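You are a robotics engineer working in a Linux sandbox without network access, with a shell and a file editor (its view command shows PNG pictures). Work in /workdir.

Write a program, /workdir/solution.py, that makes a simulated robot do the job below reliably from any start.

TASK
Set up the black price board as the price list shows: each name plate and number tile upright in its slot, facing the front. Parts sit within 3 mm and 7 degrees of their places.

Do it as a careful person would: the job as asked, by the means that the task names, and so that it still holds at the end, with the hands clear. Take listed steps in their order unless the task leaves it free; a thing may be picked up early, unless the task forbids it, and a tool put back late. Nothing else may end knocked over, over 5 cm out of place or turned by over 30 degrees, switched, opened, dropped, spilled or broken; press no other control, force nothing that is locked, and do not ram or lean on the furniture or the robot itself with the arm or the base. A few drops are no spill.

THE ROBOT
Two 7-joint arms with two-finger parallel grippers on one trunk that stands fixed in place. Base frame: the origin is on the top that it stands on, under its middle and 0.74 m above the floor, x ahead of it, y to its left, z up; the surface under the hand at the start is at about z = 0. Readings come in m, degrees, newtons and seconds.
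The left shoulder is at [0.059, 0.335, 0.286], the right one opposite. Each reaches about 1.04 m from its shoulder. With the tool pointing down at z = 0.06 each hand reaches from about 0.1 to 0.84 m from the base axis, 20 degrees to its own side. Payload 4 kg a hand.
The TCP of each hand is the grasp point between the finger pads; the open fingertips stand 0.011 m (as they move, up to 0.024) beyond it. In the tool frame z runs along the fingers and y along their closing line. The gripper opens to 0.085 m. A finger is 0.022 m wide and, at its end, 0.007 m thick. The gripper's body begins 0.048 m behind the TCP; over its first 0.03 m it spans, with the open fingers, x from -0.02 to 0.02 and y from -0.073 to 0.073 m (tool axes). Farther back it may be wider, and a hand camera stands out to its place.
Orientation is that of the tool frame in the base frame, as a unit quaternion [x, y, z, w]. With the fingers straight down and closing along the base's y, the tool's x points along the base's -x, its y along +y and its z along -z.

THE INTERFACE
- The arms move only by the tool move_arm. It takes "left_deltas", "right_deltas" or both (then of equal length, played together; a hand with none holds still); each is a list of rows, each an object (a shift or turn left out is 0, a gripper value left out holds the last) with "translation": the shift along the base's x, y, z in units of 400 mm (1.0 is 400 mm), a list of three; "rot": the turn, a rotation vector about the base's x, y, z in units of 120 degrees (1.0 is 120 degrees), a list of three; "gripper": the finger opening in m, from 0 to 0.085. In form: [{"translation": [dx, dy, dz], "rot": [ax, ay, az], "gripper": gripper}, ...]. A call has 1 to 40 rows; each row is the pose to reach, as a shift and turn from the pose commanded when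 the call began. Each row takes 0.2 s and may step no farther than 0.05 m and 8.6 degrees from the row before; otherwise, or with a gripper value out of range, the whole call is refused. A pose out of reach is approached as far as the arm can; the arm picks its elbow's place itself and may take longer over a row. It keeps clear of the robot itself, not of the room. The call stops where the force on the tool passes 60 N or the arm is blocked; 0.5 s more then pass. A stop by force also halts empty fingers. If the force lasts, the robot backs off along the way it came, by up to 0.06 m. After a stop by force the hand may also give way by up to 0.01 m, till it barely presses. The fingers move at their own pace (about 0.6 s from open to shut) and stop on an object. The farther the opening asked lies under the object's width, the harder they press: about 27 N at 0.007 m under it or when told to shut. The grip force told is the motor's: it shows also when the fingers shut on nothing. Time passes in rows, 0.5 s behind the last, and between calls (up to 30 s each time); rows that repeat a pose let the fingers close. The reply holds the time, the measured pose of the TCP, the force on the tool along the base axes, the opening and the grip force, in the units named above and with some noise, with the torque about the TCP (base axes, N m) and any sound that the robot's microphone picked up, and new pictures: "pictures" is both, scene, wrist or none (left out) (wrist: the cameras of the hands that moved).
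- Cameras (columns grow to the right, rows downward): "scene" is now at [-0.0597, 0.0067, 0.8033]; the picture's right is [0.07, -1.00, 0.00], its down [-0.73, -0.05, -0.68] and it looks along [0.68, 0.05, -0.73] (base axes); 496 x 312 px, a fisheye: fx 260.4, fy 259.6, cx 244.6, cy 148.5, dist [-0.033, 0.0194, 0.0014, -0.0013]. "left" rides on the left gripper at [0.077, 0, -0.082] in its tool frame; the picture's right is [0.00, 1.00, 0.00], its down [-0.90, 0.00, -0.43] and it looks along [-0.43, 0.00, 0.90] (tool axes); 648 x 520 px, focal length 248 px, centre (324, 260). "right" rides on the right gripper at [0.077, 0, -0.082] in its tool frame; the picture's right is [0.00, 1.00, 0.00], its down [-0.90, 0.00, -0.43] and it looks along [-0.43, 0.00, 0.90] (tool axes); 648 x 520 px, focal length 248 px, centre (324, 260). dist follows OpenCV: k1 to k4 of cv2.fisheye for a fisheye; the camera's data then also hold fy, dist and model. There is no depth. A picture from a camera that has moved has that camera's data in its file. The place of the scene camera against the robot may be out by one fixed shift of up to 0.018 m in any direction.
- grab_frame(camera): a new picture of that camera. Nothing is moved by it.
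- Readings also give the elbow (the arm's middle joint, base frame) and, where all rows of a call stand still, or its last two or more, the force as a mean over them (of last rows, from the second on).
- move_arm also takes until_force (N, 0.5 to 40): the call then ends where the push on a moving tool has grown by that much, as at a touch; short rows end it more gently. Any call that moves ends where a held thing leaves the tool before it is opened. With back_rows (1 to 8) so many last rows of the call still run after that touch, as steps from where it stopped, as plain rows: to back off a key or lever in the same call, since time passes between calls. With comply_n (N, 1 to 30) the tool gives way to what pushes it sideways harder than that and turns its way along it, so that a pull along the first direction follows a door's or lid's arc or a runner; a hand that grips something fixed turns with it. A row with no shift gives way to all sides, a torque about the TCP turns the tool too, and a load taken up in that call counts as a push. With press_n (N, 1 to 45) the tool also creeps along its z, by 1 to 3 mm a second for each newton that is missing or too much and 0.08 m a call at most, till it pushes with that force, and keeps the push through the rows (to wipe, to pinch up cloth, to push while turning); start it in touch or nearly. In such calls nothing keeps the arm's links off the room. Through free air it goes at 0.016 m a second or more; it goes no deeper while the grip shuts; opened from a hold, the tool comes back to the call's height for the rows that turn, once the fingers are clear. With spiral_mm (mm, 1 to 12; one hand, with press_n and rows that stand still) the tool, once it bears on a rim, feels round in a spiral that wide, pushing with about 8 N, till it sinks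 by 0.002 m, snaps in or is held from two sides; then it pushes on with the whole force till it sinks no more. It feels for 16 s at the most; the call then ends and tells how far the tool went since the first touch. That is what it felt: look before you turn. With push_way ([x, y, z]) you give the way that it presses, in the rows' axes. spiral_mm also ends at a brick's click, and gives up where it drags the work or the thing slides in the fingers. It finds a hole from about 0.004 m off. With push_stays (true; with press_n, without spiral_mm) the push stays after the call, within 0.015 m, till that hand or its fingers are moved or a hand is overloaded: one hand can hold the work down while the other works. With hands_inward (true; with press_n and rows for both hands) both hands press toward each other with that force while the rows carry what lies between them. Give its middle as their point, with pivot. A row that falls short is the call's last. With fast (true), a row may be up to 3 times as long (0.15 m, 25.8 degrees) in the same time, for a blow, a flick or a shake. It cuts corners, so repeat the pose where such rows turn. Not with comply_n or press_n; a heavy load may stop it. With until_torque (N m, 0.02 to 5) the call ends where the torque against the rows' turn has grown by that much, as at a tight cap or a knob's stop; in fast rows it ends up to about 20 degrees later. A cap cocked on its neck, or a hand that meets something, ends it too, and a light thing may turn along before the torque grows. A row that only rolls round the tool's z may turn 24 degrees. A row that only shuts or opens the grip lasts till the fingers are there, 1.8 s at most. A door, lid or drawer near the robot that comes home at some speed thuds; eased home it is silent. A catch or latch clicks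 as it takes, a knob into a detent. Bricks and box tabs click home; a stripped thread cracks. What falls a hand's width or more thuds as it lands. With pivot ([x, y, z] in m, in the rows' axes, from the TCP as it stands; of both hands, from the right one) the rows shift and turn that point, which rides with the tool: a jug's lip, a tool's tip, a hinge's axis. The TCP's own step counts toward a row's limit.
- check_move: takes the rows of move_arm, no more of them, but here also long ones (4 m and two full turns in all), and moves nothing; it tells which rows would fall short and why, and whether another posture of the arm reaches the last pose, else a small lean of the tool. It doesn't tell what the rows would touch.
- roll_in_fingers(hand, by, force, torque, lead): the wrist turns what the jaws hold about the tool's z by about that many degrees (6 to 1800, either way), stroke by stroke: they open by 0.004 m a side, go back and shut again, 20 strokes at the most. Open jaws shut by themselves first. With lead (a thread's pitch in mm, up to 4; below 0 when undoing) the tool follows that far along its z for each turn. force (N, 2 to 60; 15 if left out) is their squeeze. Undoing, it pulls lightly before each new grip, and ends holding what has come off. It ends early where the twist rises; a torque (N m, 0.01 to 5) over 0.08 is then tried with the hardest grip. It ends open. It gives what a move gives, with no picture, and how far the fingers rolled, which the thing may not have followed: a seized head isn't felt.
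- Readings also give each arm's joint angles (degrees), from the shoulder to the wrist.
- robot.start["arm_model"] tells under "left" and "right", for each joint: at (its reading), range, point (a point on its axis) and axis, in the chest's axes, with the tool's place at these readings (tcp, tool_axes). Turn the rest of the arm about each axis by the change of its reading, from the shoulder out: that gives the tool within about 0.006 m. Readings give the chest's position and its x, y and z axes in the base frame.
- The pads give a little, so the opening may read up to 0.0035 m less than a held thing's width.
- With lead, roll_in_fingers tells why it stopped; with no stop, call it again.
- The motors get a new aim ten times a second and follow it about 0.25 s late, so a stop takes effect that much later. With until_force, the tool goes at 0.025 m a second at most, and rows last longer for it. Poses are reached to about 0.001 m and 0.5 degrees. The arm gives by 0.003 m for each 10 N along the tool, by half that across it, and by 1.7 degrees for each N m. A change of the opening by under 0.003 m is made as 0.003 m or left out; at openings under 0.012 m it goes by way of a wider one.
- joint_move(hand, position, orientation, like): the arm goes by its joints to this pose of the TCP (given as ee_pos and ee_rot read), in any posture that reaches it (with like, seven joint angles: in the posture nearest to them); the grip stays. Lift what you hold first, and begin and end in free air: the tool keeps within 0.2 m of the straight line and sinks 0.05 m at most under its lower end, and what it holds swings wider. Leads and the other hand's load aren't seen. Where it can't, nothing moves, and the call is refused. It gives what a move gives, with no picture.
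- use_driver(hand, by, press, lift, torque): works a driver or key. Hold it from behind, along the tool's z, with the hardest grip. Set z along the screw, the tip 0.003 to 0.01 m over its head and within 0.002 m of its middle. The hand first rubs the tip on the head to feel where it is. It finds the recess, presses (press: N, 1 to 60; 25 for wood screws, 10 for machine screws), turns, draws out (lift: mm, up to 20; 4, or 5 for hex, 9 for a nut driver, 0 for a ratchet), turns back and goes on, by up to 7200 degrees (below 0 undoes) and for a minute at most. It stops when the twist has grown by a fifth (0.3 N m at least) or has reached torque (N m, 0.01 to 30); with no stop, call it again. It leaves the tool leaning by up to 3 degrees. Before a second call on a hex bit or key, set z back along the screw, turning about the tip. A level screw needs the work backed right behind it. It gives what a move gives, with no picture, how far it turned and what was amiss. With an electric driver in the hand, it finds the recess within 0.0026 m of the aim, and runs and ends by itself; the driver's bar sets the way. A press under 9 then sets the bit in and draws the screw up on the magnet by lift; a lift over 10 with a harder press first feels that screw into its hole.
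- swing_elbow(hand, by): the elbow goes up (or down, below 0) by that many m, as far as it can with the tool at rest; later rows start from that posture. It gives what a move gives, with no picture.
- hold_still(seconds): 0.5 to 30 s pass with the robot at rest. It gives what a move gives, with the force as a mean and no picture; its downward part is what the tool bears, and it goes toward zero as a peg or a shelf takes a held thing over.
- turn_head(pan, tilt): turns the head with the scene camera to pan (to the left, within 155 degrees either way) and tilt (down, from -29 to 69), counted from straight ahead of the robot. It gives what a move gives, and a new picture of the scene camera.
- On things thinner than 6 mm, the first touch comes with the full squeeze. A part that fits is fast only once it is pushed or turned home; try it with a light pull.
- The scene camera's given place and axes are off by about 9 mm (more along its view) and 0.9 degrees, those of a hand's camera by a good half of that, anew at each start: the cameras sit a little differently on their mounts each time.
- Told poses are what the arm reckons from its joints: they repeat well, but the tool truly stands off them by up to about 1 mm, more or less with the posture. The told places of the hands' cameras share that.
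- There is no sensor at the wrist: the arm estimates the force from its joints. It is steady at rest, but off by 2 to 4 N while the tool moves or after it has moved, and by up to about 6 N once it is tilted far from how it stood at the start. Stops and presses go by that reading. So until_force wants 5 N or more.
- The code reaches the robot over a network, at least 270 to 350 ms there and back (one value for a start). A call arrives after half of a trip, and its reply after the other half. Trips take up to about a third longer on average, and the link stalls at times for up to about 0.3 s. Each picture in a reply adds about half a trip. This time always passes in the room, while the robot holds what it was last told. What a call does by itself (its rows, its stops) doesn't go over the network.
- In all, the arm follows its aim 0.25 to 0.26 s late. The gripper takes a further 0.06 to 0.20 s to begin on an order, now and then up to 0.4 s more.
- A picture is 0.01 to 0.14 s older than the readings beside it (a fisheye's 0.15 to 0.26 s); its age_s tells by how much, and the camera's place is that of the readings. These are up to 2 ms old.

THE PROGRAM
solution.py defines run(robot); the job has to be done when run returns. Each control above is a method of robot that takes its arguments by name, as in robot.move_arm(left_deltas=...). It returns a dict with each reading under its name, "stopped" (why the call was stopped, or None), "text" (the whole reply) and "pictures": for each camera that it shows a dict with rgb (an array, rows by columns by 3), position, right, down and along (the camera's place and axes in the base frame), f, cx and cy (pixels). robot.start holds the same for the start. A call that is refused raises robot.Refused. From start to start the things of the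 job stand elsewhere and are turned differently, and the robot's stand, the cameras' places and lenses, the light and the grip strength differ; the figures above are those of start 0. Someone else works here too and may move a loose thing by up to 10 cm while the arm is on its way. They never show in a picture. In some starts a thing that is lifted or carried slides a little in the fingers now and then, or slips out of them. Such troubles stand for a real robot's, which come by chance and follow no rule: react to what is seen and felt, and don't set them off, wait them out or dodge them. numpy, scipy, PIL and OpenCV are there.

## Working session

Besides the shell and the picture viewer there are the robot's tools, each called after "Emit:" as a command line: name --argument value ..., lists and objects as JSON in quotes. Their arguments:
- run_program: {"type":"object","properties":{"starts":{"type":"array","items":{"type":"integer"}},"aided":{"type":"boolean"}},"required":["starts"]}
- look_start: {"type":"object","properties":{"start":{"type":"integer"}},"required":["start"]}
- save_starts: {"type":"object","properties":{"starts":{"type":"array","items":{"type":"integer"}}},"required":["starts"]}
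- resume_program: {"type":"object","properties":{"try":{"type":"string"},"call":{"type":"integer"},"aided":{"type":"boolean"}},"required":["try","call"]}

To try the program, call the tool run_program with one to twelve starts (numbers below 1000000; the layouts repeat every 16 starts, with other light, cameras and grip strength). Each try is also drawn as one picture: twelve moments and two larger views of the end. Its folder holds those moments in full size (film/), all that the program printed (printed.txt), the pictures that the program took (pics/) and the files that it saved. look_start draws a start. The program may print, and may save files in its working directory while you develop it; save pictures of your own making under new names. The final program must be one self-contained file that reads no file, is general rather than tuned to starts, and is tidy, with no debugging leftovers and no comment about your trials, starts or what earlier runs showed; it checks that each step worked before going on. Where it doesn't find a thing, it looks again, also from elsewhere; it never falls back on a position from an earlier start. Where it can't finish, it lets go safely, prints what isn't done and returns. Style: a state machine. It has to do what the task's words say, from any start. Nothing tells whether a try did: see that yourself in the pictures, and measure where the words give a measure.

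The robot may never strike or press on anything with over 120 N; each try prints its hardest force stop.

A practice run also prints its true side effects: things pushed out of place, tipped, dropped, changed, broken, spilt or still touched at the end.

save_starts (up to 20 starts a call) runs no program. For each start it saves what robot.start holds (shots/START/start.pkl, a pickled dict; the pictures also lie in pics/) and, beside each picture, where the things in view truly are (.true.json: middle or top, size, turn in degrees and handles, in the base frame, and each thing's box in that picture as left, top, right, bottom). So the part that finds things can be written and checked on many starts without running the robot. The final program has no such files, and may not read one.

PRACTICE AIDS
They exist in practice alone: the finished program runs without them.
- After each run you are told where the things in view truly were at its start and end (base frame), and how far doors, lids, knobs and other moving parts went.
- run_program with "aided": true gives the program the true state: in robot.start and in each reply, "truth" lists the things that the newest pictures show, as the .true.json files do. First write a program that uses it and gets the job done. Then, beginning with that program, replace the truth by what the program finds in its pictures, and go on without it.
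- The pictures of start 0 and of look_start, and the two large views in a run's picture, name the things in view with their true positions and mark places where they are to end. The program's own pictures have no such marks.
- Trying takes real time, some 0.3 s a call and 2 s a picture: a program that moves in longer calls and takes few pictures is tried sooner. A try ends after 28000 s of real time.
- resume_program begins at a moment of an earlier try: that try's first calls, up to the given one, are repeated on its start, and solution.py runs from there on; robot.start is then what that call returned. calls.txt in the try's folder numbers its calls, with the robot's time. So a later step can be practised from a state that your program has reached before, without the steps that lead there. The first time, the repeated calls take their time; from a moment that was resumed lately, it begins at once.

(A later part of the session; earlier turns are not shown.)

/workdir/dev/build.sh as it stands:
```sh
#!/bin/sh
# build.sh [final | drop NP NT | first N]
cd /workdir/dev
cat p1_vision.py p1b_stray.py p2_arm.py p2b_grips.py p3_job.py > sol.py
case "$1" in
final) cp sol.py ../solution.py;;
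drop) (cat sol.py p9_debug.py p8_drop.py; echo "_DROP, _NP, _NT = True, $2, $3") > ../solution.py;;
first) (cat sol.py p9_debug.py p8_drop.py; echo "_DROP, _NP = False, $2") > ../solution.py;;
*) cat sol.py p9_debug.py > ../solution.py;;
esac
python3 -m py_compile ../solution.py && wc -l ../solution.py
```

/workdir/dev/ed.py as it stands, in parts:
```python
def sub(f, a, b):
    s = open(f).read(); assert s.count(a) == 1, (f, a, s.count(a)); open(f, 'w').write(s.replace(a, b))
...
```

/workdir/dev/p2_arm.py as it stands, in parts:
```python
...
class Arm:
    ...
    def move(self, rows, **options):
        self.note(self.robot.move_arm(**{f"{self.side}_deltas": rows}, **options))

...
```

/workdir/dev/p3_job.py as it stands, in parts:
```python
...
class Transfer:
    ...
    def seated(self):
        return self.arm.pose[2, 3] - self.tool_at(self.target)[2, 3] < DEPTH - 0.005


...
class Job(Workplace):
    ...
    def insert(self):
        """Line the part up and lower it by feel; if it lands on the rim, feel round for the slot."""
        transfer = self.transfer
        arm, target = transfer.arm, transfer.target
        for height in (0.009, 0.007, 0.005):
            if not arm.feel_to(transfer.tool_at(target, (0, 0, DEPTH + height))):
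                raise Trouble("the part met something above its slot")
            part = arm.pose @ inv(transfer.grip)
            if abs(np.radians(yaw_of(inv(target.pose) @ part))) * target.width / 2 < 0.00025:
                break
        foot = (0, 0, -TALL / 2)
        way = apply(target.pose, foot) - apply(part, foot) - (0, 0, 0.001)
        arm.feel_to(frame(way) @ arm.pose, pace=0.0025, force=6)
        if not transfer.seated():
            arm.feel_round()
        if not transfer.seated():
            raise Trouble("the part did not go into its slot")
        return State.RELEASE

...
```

```bash
cd /workdir; sed -n 290,330p runs/032_start223/debug.txt | cut -c1-260; echo; sed -n 288,322p runs/032_start204/debug.txt | cut -c1-260; grep -h SPIRAL runs/032_*/debug.txt runs/026_*/debug.txt
```

```text
  #152 t=393.6 move right 4 [0.2139, 0.2761, 0.0908] w 0.0081 F [-0.4, 1.0, -0.6] j [75 54 -2 60  2 66  6]  
CARRY #152 t=393.6 cpu=25 
  #153 t=395.9 move right 7 [0.2138, 0.276, 0.2288] w 0.0081 F [-0.8, 0.6, -1.3] j [75 49 -2 46  2 86  6]  
  #154 t=399.5 join right 0 [0.2586, -0.004, 0.2297] w 0.0081 F [-0.6, 1.2, -1.0] j [ 58  15  -1 104   1  61  29]  
  #155 t=403.3 join right 0 [0.3038, -0.2846, 0.2296] w 0.0081 F [-0.3, 1.3, -1.2] j [ 10  -3   0 125   0  58  85]  
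  #156 pic right 43
   held share=0.82 n=41 [ 0.02 -0.65  0.    0.1   0.68 -0.78]
   sight price board True q0=0.87 qmax=0.87 n=1 [ 351.7  -156.25  -85.32] [ 0.31  0.67 -0.13 -0.08 -0.02 -0.32]
AIM #156 t=403.3 cpu=25 
  #157 t=405.2 move right 1 [0.3214, -0.283, 0.2292] w 0.0081 F [-1.1, 0.9, -1.5] j [ 10   0  -1 122   1  58  85]  
  #158 t=411.5 move right 27 [0.3204, -0.2826, 0.0989] w 0.0081 F [0.7, 1.4, -0.2] j [ 10  17  -1 136   2  27  83]  
      err [-0.37  0.17  0.22] [-0.01  0.01  0.22]
  #159 pic right 44
   held share=0.75 n=36 [-2.03  0.02  2.59  0.15  0.29 -0.35]
   sight price board True q0=0.83 qmax=0.83 n=1 [ 351.57 -155.99  -85.29] [ 0.04  0.57  0.09  0.1  -0.07 -0.29]
INSERT #159 t=411.5 cpu=25 
  #160 t=413.9 move right 4 [0.3046, -0.2853, 0.0938] w 0.0081 F [-0.3, 1.3, -0.5] j [ 11  16   0 139   3  25  82]  
      err [-0.07  0.35  0.54] [-0.09 -0.04 -0.16]
  #161 t=415.8 move right 10 [0.3045, -0.2842, 0.0877] w 0.0081 F [-0.1, 0.9, -0.7] j [ 11  18   0 139   3  23  81] stopped in row 5 (right hand): the force on the tool changed by as much as was asked; the commanded pose now lies on the row's line, as far alon
   touch [-0.16  1.38 18.44] [-0.08 -0.08  0.16]
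  #162 t=434.5 move right 3 [0.3025, -0.2829, 0.0757] w 0.0081 F [0.8, -5.2, 4.5] j [  8  20  -3 140   3  21  81]  
   SPIRAL ['the right tool went since the first touch: [-0.0022, 0.0016, -0.0002]']
RELEASE #162 t=434.5 cpu=25 
  #163 t=436.6 move right 3 [0.3025, -0.2831, 0.0757] w 0.0241 F [-0.2, 1.6, -0.8] j [  8  20  -3 140   3  21  81]  
  #164 t=438.6 move right 6 [0.3009, -0.2807, 0.1877] w 0.0241 F [-0.8, 1.2, -0.8] j [  5   2  -6 129  -1  49  85]  
  #165 pic right 45
   stands k 45 True share=0.81 n=29 [-0.96 -2.03 -0.21  0.23 -0.36 -0.38]
CHOOSE #165 t=438.6 cpu=25 
APPROACH #165 t=438.6 cpu=26 ('numbe10', '->', 'price5', 'price5', 'right', 'span 0.008 tip [0. 0. 8.] z [ 0.  0. -1.] cam [-77.   0. 114.]')
  #166 t=442.5 join right 0 [0.3078, -0.0628, 0.1891] w 0.0241 F [-0.9, 0.8, -0.4] j [ 45  16  -1 111  -1  53  44]  
  #167 t=445.4 join right 0 [0.3147, 0.1547, 0.1896] w 0.0241 F [-0.9, 0.6, -0.8] j [61 38 -2 74  1 69 20]  
  #168 pic right 46
   sight number rack True q0=0.96 qmax=0.96 n=1 [261.26 188.73 -97.22] [-0.76  0.17 -0.07  0.07 -0.12 -0.22]
PICK #168 t=445.4 cpu=26 
  #169 t=448.2 move right 6 [0.3155, 0.1546, 0.1621] w 0.0241 F [-1.0, 0.2, 0.5] j [61 39 -2 77  1 63 20]  
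      err [ 0.24 -0.4   0.04] [ 0.27 -0.12 -0.08]
  #170 pic right 47
   sight number rack True q0=0.91 qmax=0.91 n=1 [261.32 188.45 -97.25] [-0.48  0.26 -0.31 -0.   -0.14 -0.25]
  #171 t=451.2 move right 7 [0.3153, 0.1545, 0.1319] w 0.0241 F [0.0, 1.1, -0.4] j [61 42 -2 79  2 60 19]  
      err [-0.19 -0.17  0.15] [-0.12 -0.25 -0.04]
  #172 t=453.4 move right 5 [0.3154, 0.1543, 0.132] w 0.0081 F [0.1, 1.1, 0.0] j [61 41 -2 79  2 60 19]  

CARRY #224 t=307.8 cpu=36 
  #225 t=309.4 move right 4 [0.2783, -0.2083, 0.2311] w 0.008 F [-3.3, 0.1, -2.4] j [ 53  22  -3 110  22  84  24]  
  #226 t=311.5 join right 0 [0.1608, -0.3135, 0.2299] w 0.008 F [-1.7, 1.6, -0.9] j [ 60   5  -4 134  16  78  16]  
  #227 pic right 24
   held share=0.64 n=42 [ 0.16  0.   -0.26  0.31 -0.07  0.06]
   sight price board True q0=0.95 qmax=0.95 n=1 [ 220.96 -197.19  -90.96] [-0.81 -0.05 -0.09 -0.12  0.18  0.04]
AIM #227 t=311.5 cpu=36 
  #228 t=313.3 move right 1 [0.1779, -0.3131, 0.23] w 0.008 F [-2.7, 0.5, -1.5] j [ 58   6  -2 133  18  78  19]  
  #229 t=319.3 move right 26 [0.1774, -0.3132, 0.1006] w 0.008 F [-1.8, -0.8, 0.6] j [ 61  30   1 143  25  46   6]  
      err [-0.02  0.36  0.24] [-0.08  0.01  0.08]
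  #230 pic right 25
   held share=0.73 n=48 [-0.43 -0.3   0.08 -0.31 -0.04 -0.05]
   sight price board True q0=0.82 qmax=0.82 n=1 [ 221.36 -196.39  -90.97] [-1.61  0.33  0.04  0.03  0.06  0.03]
INSERT #230 t=319.3 cpu=36 
  #231 t=321.6 move right 4 [0.1615, -0.3135, 0.0976] w 0.008 F [0.0, -0.5, -0.5] j [ 64  31   0 145  23  44   3]  
      err [-0.12 -0.8   0.04] [-0.18 -0.02  0.14]
  #232 t=323.8 move right 10 [0.1616, -0.3133, 0.0853] w 0.008 F [-1.5, -0.7, 0.4] j [ 64  34   0 145  24  41   1] stopped in row 7 (right hand): the force on the tool changed by as much as was asked; the commanded pose now lies on the row's line, as far along
   touch [ 0.   -0.82 11.76] [-0.  0.  0.]
  #233 t=342.0 move right 3 [0.158, -0.3122, 0.073] w 0.008 F [-0.9, -1.3, 8.4] j [ 68  38   0 145  26  39  -5]  
   SPIRAL ['the right tool went since the first touch: [-0.0036, 0.001, -0.0012]']
RELEASE #233 t=342.0 cpu=36 
  #234 t=344.1 move right 3 [0.1577, -0.3124, 0.073] w 0.024 F [-2.0, -0.2, -0.6] j [ 64  38  -4 145  28  40  -9]  
  #235 t=346.1 move right 6 [0.1572, -0.3106, 0.187] w 0.024 F [-1.8, 0.8, -2.0] j [ 56  13 -14 139  18  69   5]  
  #236 pic right 26
   stands k 26 True share=0.78 n=38 [ 0.13 -0.63 -0.24  1.41  0.32  0.44]
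CHOOSE #236 t=346.1 cpu=36 
  #237 t=351.2 join right 0 [0.179, -0.4757, 0.2733] w 0.024 F [0.1, 0.0, -1.5] j [-17  -5   7 122  17  78  27]  
  #238 t=354.0 join right 0 [0.1999, -0.6402, 0.3597] w 0.024 F [-0.3, -0.3, 0.1] j [-61   4   5  93   0  83   1]  
  #239 check ['left'] left hand would fall short: row 1 (row 1: the arm would meet the other arm; short by 0.015 m and 2.0 degrees; no clear posture reaches the last pose from here; it does with the tool turned by [-15.0, 
  #240 check ['left'] left hand would fall short: row 1 (row 1: the arm would meet the other arm; short by 0.006 m and 1.0 degrees; no clear posture reaches the last pose from here; it does with the tool turned by [-15.0, 
  #241 check ['left'] every row is in reach
  #242 check ['left'] every row is in reach
  #243 check ['left'] every row is in reach
  #244 check ['left'] every row is in reach
  #245 check ['left'] every row is in reach
   SPIRAL ['the left tool went since the first touch: [0.0014, -0.0004, 0.0002]']
   SPIRAL ['the right tool went since the first touch: [-0.0036, 0.001, -0.0012]']
   SPIRAL ['the right tool went since the first touch: [0.0001, 0.0, -0.0109]', 'stopped in row 3 (right hand): it sank and bears again, or is held from two sides; the commanded pose is now the measured one']
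   SPIRAL ['the left tool went since the first touch: [0.0004, -0.0015, -0.0136]', 'stopped in row 3 (left hand): it sank and bears again, or is held from two sides; the commanded pose is now the measured one']
   SPIRAL ['the right tool went since the first touch: [-0.0022, 0.0016, -0.0002]']
   SPIRAL ['the left tool went since the first touch: [0.0, -0.0032, -0.0003]', 'stopped in row 3 (left hand): it sank and bears again, or is held from two sides; the commanded pose is now the measured one']
   SPIRAL ['the left tool went since the first touch: [0.0015, 0.0013, -0.0111]', 'stopped in row 3 (left hand): it sank and bears again, or is held from two sides; the commanded pose is now the measured one']
   SPIRAL ['the left tool went since the first touch: [-0.0001, 0.0004, -0.0111]', 'stopped in row 3 (left hand): it sank and bears again, or is held from two sides; the commanded pose is now the measured one']
   SPIRAL ['the right tool went since the first touch: [-0.0006, 0.0008, -0.0113]', 'stopped in row 3 (right hand): it sank and bears again, or is held from two sides; the commanded pose is now the measured one']
   SPIRAL ['the right tool went since the first touch: [0.0015, 0.0001, -0.0002]']
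   SPIRAL ['the right tool went since the first touch: [-0.0005, 0.0008, -0.0112]', 'stopped in row 3 (right hand): it sank and bears again, or is held from two sides; the commanded pose is now the measured one']
   SPIRAL ['the right tool went since the first touch: [-0.0008, 0.0005, -0.0111]', 'stopped in row 3 (right hand): it sank and bears again, or is held from two sides; the commanded pose is now the measured one']
   SPIRAL ['the left tool went since the first touch: [0.0, 0.0009, -0.0006]']
   SPIRAL ['the left tool went since the first touch: [-0.0001, 0.0007, -0.0103]', 'stopped in row 3 (left hand): it sank and bears again, or is held from two sides; the commanded pose is now the measured one']
   SPIRAL ['the left tool went since the first touch: [0.0007, -0.0001, -0.0004]']
   SPIRAL ['the left tool went since the first touch: [0.0007, -0.001, -0.0005]']
   SPIRAL ['the left tool went since the first touch: [-0.0001, -0.0009, -0.0112]', 'stopped in row 3 (left hand): it sank and bears again, or is held from two sides; the commanded pose is now the measured one']
   SPIRAL ['the left tool went since the first touch: [-0.0015, -0.0023, -0.0136]', 'stopped in row 3 (left hand): it sank and bears again, or is held from two sides; the commanded pose is now the measured one']
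   SPIRAL ['the left tool went since the first touch: [0.0002, -0.0006, -0.011]', 'stopped in row 3 (left hand): it sank and bears again, or is held from two sides; the commanded pose is now the measured one']
```

```bash
cd /workdir; sed -n 159,164p runs/032_start223/calls.txt | cut -c1-200; sed -n 230,235p runs/032_start204/calls.txt | cut -c1-200
cat > solution.py <<'E'
def run(robot):
    print(robot.start["right_ee_pos"])
    r = robot.move_arm(right_deltas=3 * [{}], press_n=9, push_way=[0, 0, -1])
    print(r["right_ee_pos"], r["right_contact_force"], r["stopped"], r["time_s"] - robot.start["time_s"])
    r = robot.move_arm(right_deltas=[{"gripper": 0.024}, {}, {}])
    r = robot.move_arm(right_deltas=[{"translation": [0, 0, 0.05 * k]} for k in range(1, 6)])
    robot.grab_frame(camera="right")
E
```

```text
159 411.9 s grab_frame
160 413.9 s move_arm
161 415.8 s move_arm
162 434.5 s move_arm
163 436.6 s move_arm
164 438.6 s move_arm
230 319.6 s grab_frame
231 321.6 s move_arm
232 323.8 s move_arm
233 342.0 s move_arm
234 344.1 s move_arm
235 346.1 s move_arm
```

Emit:
resume_program --try "032_start223" --call 161

```text
start 223: the program ran to its end; ended at 422 s after 4 calls; force stops 0; side effects: none; picture: runs/033_start223/film.png
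truly, at the start (base frame, m): price board middle [0.351, -0.156, 0.062], turned -85.0 degrees; number zero tile middle [0.214, 0.276, 0.04], turned -97.0 degrees; number two tile middle [0.194, 0.115, 0.04], turned -97.0 degrees; number three tile middle [0.271, 0.269, 0.07], turned -97.0 degrees; number four tile middle [0.265, 0.215, 0.07], turned -97.0 degrees; number five tile middle [0.258, 0.162, 0.07], turned -97.0 degrees; number five tile middle [0.251, 0.108, 0.07], turned -97.0 degrees; number seven tile middle [0.322, 0.208, 0.1], turned -97.0 degrees; number eight tile middle [0.316, 0.154, 0.1], turned -97.0 degrees; number nine tile middle [0.309, 0.101, 0.1], turned -97.0 degrees; feta name plate middle [0.3, -0.485, 0.092], turned -99.0 degrees; gouda name plate middle [0.351, -0.493, 0.118], turned -99.0 degrees; brie name plate middle [0.197, -0.468, 0.04], turned -99.0 degrees; number six tile middle [0.329, 0.262, 0.1], turned -97.0 degrees; number rack middle [0.261, 0.188, 0.042], turned -97.0 degrees; number one tile middle [0.201, 0.169, 0.04], turned -97.0 degrees
truly, at the end (base frame, m): price board middle [0.351, -0.156, 0.062], turned -85.0 degrees; number zero tile middle [0.304, -0.285, 0.04], turned -86.0 degrees; number two tile middle [0.194, 0.115, 0.04], turned -97.0 degrees; number three tile middle [0.3, -0.238, 0.04], turned -85.0 degrees; number four tile middle [0.265, 0.215, 0.07], turned -97.0 degrees; number five tile middle [0.295, -0.179, 0.04], turned -85.0 degrees; number five tile middle [0.251, 0.108, 0.07], turned -97.0 degrees; number seven tile middle [0.322, 0.208, 0.1], turned -97.0 degrees; number eight tile middle [0.316, 0.154, 0.1], turned -97.0 degrees; number nine tile middle [0.309, 0.101, 0.1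], turned -97.0 degrees; feta name plate middle [0.285, -0.063, 0.04], turned -85.0 degrees; gouda name plate middle [0.343, -0.058, 0.07], turned -85.0 degrees; brie name plate middle [0.401, -0.054, 0.1], turned -85.0 degrees; swiss name plate middle [0.249, -0.477, 0.066], turned -99.0 degrees; plate rack middle [0.274, -0.481, 0.051], turned -99.0 degrees; edam bar middle [0.293, 0.725, 0.038], turned -90.0 degrees
[0.3047, -0.2843, 0.0878]
[0.3047, -0.2845, 0.0797] [0.7, 5.0, 0.6] None 1.5
```

Emit:
resume_program --try "032_start204" --call 232

```text
start 204: the program ran to its end; ended at 329 s after 4 calls; force stops 0; side effects: none; picture: runs/034_start204/film.png
truly, at the start (base frame, m): price board middle [0.221, -0.198, 0.062], turned -91.0 degrees; number zero tile middle [0.196, 0.214, 0.04], turned -100.0 degrees; number two tile middle [0.167, 0.054, 0.04], turned -100.0 degrees; number three tile middle [0.253, 0.203, 0.07], turned -100.0 degrees; number four tile middle [0.244, 0.15, 0.07], turned -100.0 degrees; number five tile middle [0.234, 0.097, 0.07], turned -100.0 degrees; number five tile middle [0.224, 0.044, 0.07], turned -100.0 degrees; number seven tile middle [0.301, 0.14, 0.1], turned -100.0 degrees; number eight tile middle [0.291, 0.087, 0.1], turned -100.0 degrees; number nine tile middle [0.281, 0.033, 0.1], turned -100.0 degrees; gouda name plate middle [0.238, -0.507, 0.118], turned -70.0 degrees; price list middle [0.538, -0.093, 0.133], turned -94.0 degrees; calculator middle [0.558, -0.68, 0.01], turned -102.0 degrees; number six tile middle [0.31, 0.193, 0.1], turned -100.0 degrees; plate rack middle [0.165, -0.533, 0.051], turned -70.0 degrees; number rack middle [0.239, 0.123, 0.042], turned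 -100.0 degrees
truly, at the end (base frame, m): price board middle [0.221, -0.198, 0.062], turned -91.0 degrees; number zero tile middle [0.161, -0.32, 0.04], turned -91.0 degrees; number two tile middle [0.167, 0.054, 0.04], turned -100.0 degrees; number three tile middle [0.253, 0.203, 0.07], turned -100.0 degrees; number four tile middle [0.244, 0.15, 0.07], turned -100.0 degrees; number five tile middle [0.234, 0.097, 0.07], turned -100.0 degrees; number five tile middle [0.224, 0.044, 0.07], turned -100.0 degrees; number seven tile middle [0.301, 0.14, 0.1], turned -100.0 degrees; number eight tile middle [0.291, 0.087, 0.1], turned -100.0 degrees; number nine tile middle [0.281, 0.033, 0.1], turned -100.0 degrees; feta name plate middle [0.189, -0.524, 0.092], turned -70.0 degrees; gouda name plate middle [0.238, -0.507, 0.118], turned -70.0 degrees; brie name plate middle [0.092, -0.559, 0.04], turned -70.0 degrees; plate rack middle [0.165, -0.533, 0.051], turned -70.0 degrees; swiss name plate middle [0.14, -0.542, 0.066], turned -70.0 degrees; edam bar middle [0.243, 0.675, 0.038], turned -90.0 degrees
[0.1617, -0.3133, 0.0851]
[0.1617, -0.3132, 0.0795] [-1.4, -0.8, 0.6] None 1.3999999999999773
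```

```bash
cd /workdir
cat > solution.py <<'E'
def run(robot):
    print(robot.start["right_ee_pos"])
    r = robot.move_arm(right_deltas=10 * [{}], press_n=9, push_way=[0, 0, -1])
    print(r["right_ee_pos"], r["right_contact_force"], r["stopped"], r["time_s"] - robot.start["time_s"])
    r = robot.move_arm(right_deltas=[{"gripper": 0.024}, {}, {}])
    r = robot.move_arm(right_deltas=[{"translation": [0, 0, 0.05 * k]} for k in range(1, 6)])
    robot.grab_frame(camera="right")
E
grep -n "feel_round" dev/p*.py
```

```text
dev/p2_arm.py:190:    def feel_round(self):
dev/p2_old.py:164:    def feel_round(self):
dev/p3_job.py:525:            arm.feel_round()
dev/p3_old.py:389:            arm.feel_round()
dev/p9_debug.py:76:_wrap(Arm, "feel_round", lambda o, arm: _say("   SPIRAL", [l for l in arm.reading["text"].split("\n") if "first touch" in l or "stopped" in l]))
```

Emit:
resume_program --try "032_start223" --call 161

```text
start 223: the program ran to its end; ended at 423 s after 4 calls; force stops 0; side effects: none; picture: runs/035_start223/film.png
truly, at the start (base frame, m): price board middle [0.351, -0.156, 0.062], turned -85.0 degrees; number zero tile middle [0.214, 0.276, 0.04], turned -97.0 degrees; number two tile middle [0.194, 0.115, 0.04], turned -97.0 degrees; number three tile middle [0.271, 0.269, 0.07], turned -97.0 degrees; number four tile middle [0.265, 0.215, 0.07], turned -97.0 degrees; number five tile middle [0.258, 0.162, 0.07], turned -97.0 degrees; number five tile middle [0.251, 0.108, 0.07], turned -97.0 degrees; number seven tile middle [0.322, 0.208, 0.1], turned -97.0 degrees; number eight tile middle [0.316, 0.154, 0.1], turned -97.0 degrees; number nine tile middle [0.309, 0.101, 0.1], turned -97.0 degrees; feta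 name plate middle [0.3, -0.485, 0.092], turned -99.0 degrees; gouda name plate middle [0.351, -0.493, 0.118], turned -99.0 degrees; brie name plate middle [0.197, -0.468, 0.04], turned -99.0 degrees; number six tile middle [0.329, 0.262, 0.1], turned -97.0 degrees; number rack middle [0.261, 0.188, 0.042], turned -97.0 degrees; number one tile middle [0.201, 0.169, 0.04], turned -97.0 degrees
truly, at the end (base frame, m): price board middle [0.351, -0.156, 0.062], turned -85.0 degrees; number zero tile middle [0.304, -0.285, 0.04], turned -85.0 degrees; number two tile middle [0.194, 0.115, 0.04], turned -97.0 degrees; number three tile middle [0.3, -0.238, 0.04], turned -85.0 degrees; number four tile middle [0.265, 0.215, 0.07], turned -97.0 degrees; number five tile middle [0.295, -0.179, 0.04], turned -85.0 degrees; number five tile middle [0.251, 0.108, 0.07], turned -97.0 degrees; number seven tile middle [0.322, 0.208, 0.1], turned -97.0 degrees; number eight tile middle [0.316, 0.154, 0.1], turned -97.0 degrees; number nine tile middle [0.309, 0.101, 0.1], turned -97.0 degrees; feta name plate middle [0.285, -0.063, 0.04], turned -85.0 degrees; gouda name plate middle [0.343, -0.058, 0.07], turned -85.0 degrees; brie name plate middle [0.401, -0.054, 0.1], turned -85.0 degrees; swiss name plate middle [0.249, -0.477, 0.066], turned -99.0 degrees; plate rack middle [0.274, -0.481, 0.051], turned -99.0 degrees; edam bar middle [0.293, 0.725, 0.038], turned -90.0 degrees
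[0.3047, -0.2843, 0.0878]
[0.3047, -0.2845, 0.076] [-1.2, 4.3, 10.7] None 2.8999999999999773
```

Emit:
resume_program --try "032_start204" --call 232

```text
start 204: the program ran to its end; ended at 331 s after 4 calls; force stops 0; side effects: none; picture: runs/036_start204/film.png
truly, at the start (base frame, m): price board middle [0.221, -0.198, 0.062], turned -91.0 degrees; number zero tile middle [0.196, 0.214, 0.04], turned -100.0 degrees; number two tile middle [0.167, 0.054, 0.04], turned -100.0 degrees; number three tile middle [0.253, 0.203, 0.07], turned -100.0 degrees; number four tile middle [0.244, 0.15, 0.07], turned -100.0 degrees; number five tile middle [0.234, 0.097, 0.07], turned -100.0 degrees; number five tile middle [0.224, 0.044, 0.07], turned -100.0 degrees; number seven tile middle [0.301, 0.14, 0.1], turned -100.0 degrees; number eight tile middle [0.291, 0.087, 0.1], turned -100.0 degrees; number nine tile middle [0.281, 0.033, 0.1], turned -100.0 degrees; gouda name plate middle [0.238, -0.507, 0.118], turned -70.0 degrees; price list middle [0.538, -0.093, 0.133], turned -94.0 degrees; calculator middle [0.558, -0.68, 0.01], turned -102.0 degrees; number six tile middle [0.31, 0.193, 0.1], turned -100.0 degrees; plate rack middle [0.165, -0.533, 0.051], turned -70.0 degrees; number rack middle [0.239, 0.123, 0.042], turned -100.0 degrees
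truly, at the end (base frame, m): price board middle [0.221, -0.198, 0.062], turned -91.0 degrees; number zero tile middle [0.161, -0.321, 0.04], turned -91.0 degrees; number two tile middle [0.167, 0.054, 0.04], turned -100.0 degrees; number three tile middle [0.253, 0.203, 0.07], turned -100.0 degrees; number four tile middle [0.244, 0.15, 0.07], turned -100.0 degrees; number five tile middle [0.234, 0.097, 0.07], turned -100.0 degrees; number five tile middle [0.224, 0.044, 0.07], turned -100.0 degrees; number seven tile middle [0.301, 0.14, 0.1], turned -100.0 degrees; number eight tile middle [0.291, 0.087, 0.1], turned -100.0 degrees; number nine tile middle [0.281, 0.033, 0.1], turned -100.0 degrees; feta name plate middle [0.189, -0.524, 0.092], turned -70.0 degrees; gouda name plate middle [0.238, -0.507, 0.118], turned -70.0 degrees; brie name plate middle [0.092, -0.559, 0.04], turned -70.0 degrees; plate rack middle [0.165, -0.533, 0.051], turned -70.0 degrees; swiss name plate middle [0.14, -0.542, 0.066], turned -70.0 degrees; edam bar middle [0.243, 0.675, 0.038], turned -90.0 degrees
[0.1617, -0.3133, 0.0851]
[0.1616, -0.3132, 0.0742] [-1.8, 0.9, 6.9] None 2.8000000000000114
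```

```bash
cd /workdir/dev; python3 - <<'E'
from ed import *
sub("p2_arm.py", '''    def feel_round(self):
        """Press down lightly and circle till what the hand holds sinks."""
''', '''    def press_down(self):
        self.move(12 * [{}], press_n=9, push_way=[0, 0, -1])

    def feel_round(self):
        """Press down lightly and circle till what the hand holds sinks."""
''')
sub("p3_job.py", '''        if not transfer.seated():
            arm.feel_round()
        if not transfer.seated():
            raise''', '''        for coax in (arm.press_down, arm.feel_round):
            if not transfer.seated():
                coax()
        if not transfer.seated():
            raise''')
sub("p3_job.py", '''if it lands on the rim, feel round for the slot."""''', '''if it catches on the rim, press lightly, then feel round."""''')
E
awk 'length>120{print FILENAME": "FNR}' p1_vision.py p1b_stray.py p2_arm.py p2b_grips.py p3_job.py
./build.sh final; python3 -m pyflakes ../solution.py 2>&1 | head; grep -n "open(\"\|pickle\|truth\|DEBUG" ../solution.py; sed -n '/def insert/,/return State.RELEASE/p' ../solution.py; cp ../solution.py sol_037.py
```

```text
1857 ../solution.py
python3.13: No module named pyflakes
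    def insert(self):
        """Line the part up and lower it by feel; if it catches on the rim, press lightly, then feel round."""
        transfer = self.transfer
        arm, target = transfer.arm, transfer.target
        for height in (0.009, 0.007, 0.005):
            if not arm.feel_to(transfer.tool_at(target, (0, 0, DEPTH + height))):
                raise Trouble("the part met something above its slot")
            part = arm.pose @ inv(transfer.grip)
            if abs(np.radians(yaw_of(inv(target.pose) @ part))) * target.width / 2 < 0.00025:
                break
        foot = (0, 0, -TALL / 2)
        way = apply(target.pose, foot) - apply(part, foot) - (0, 0, 0.001)
        arm.feel_to(frame(way) @ arm.pose, pace=0.0025, force=6)
        for coax in (arm.press_down, arm.feel_round):
            if not transfer.seated():
                coax()
        if not transfer.seated():
            raise Trouble("the part did not go into its slot")
        return State.RELEASE
```

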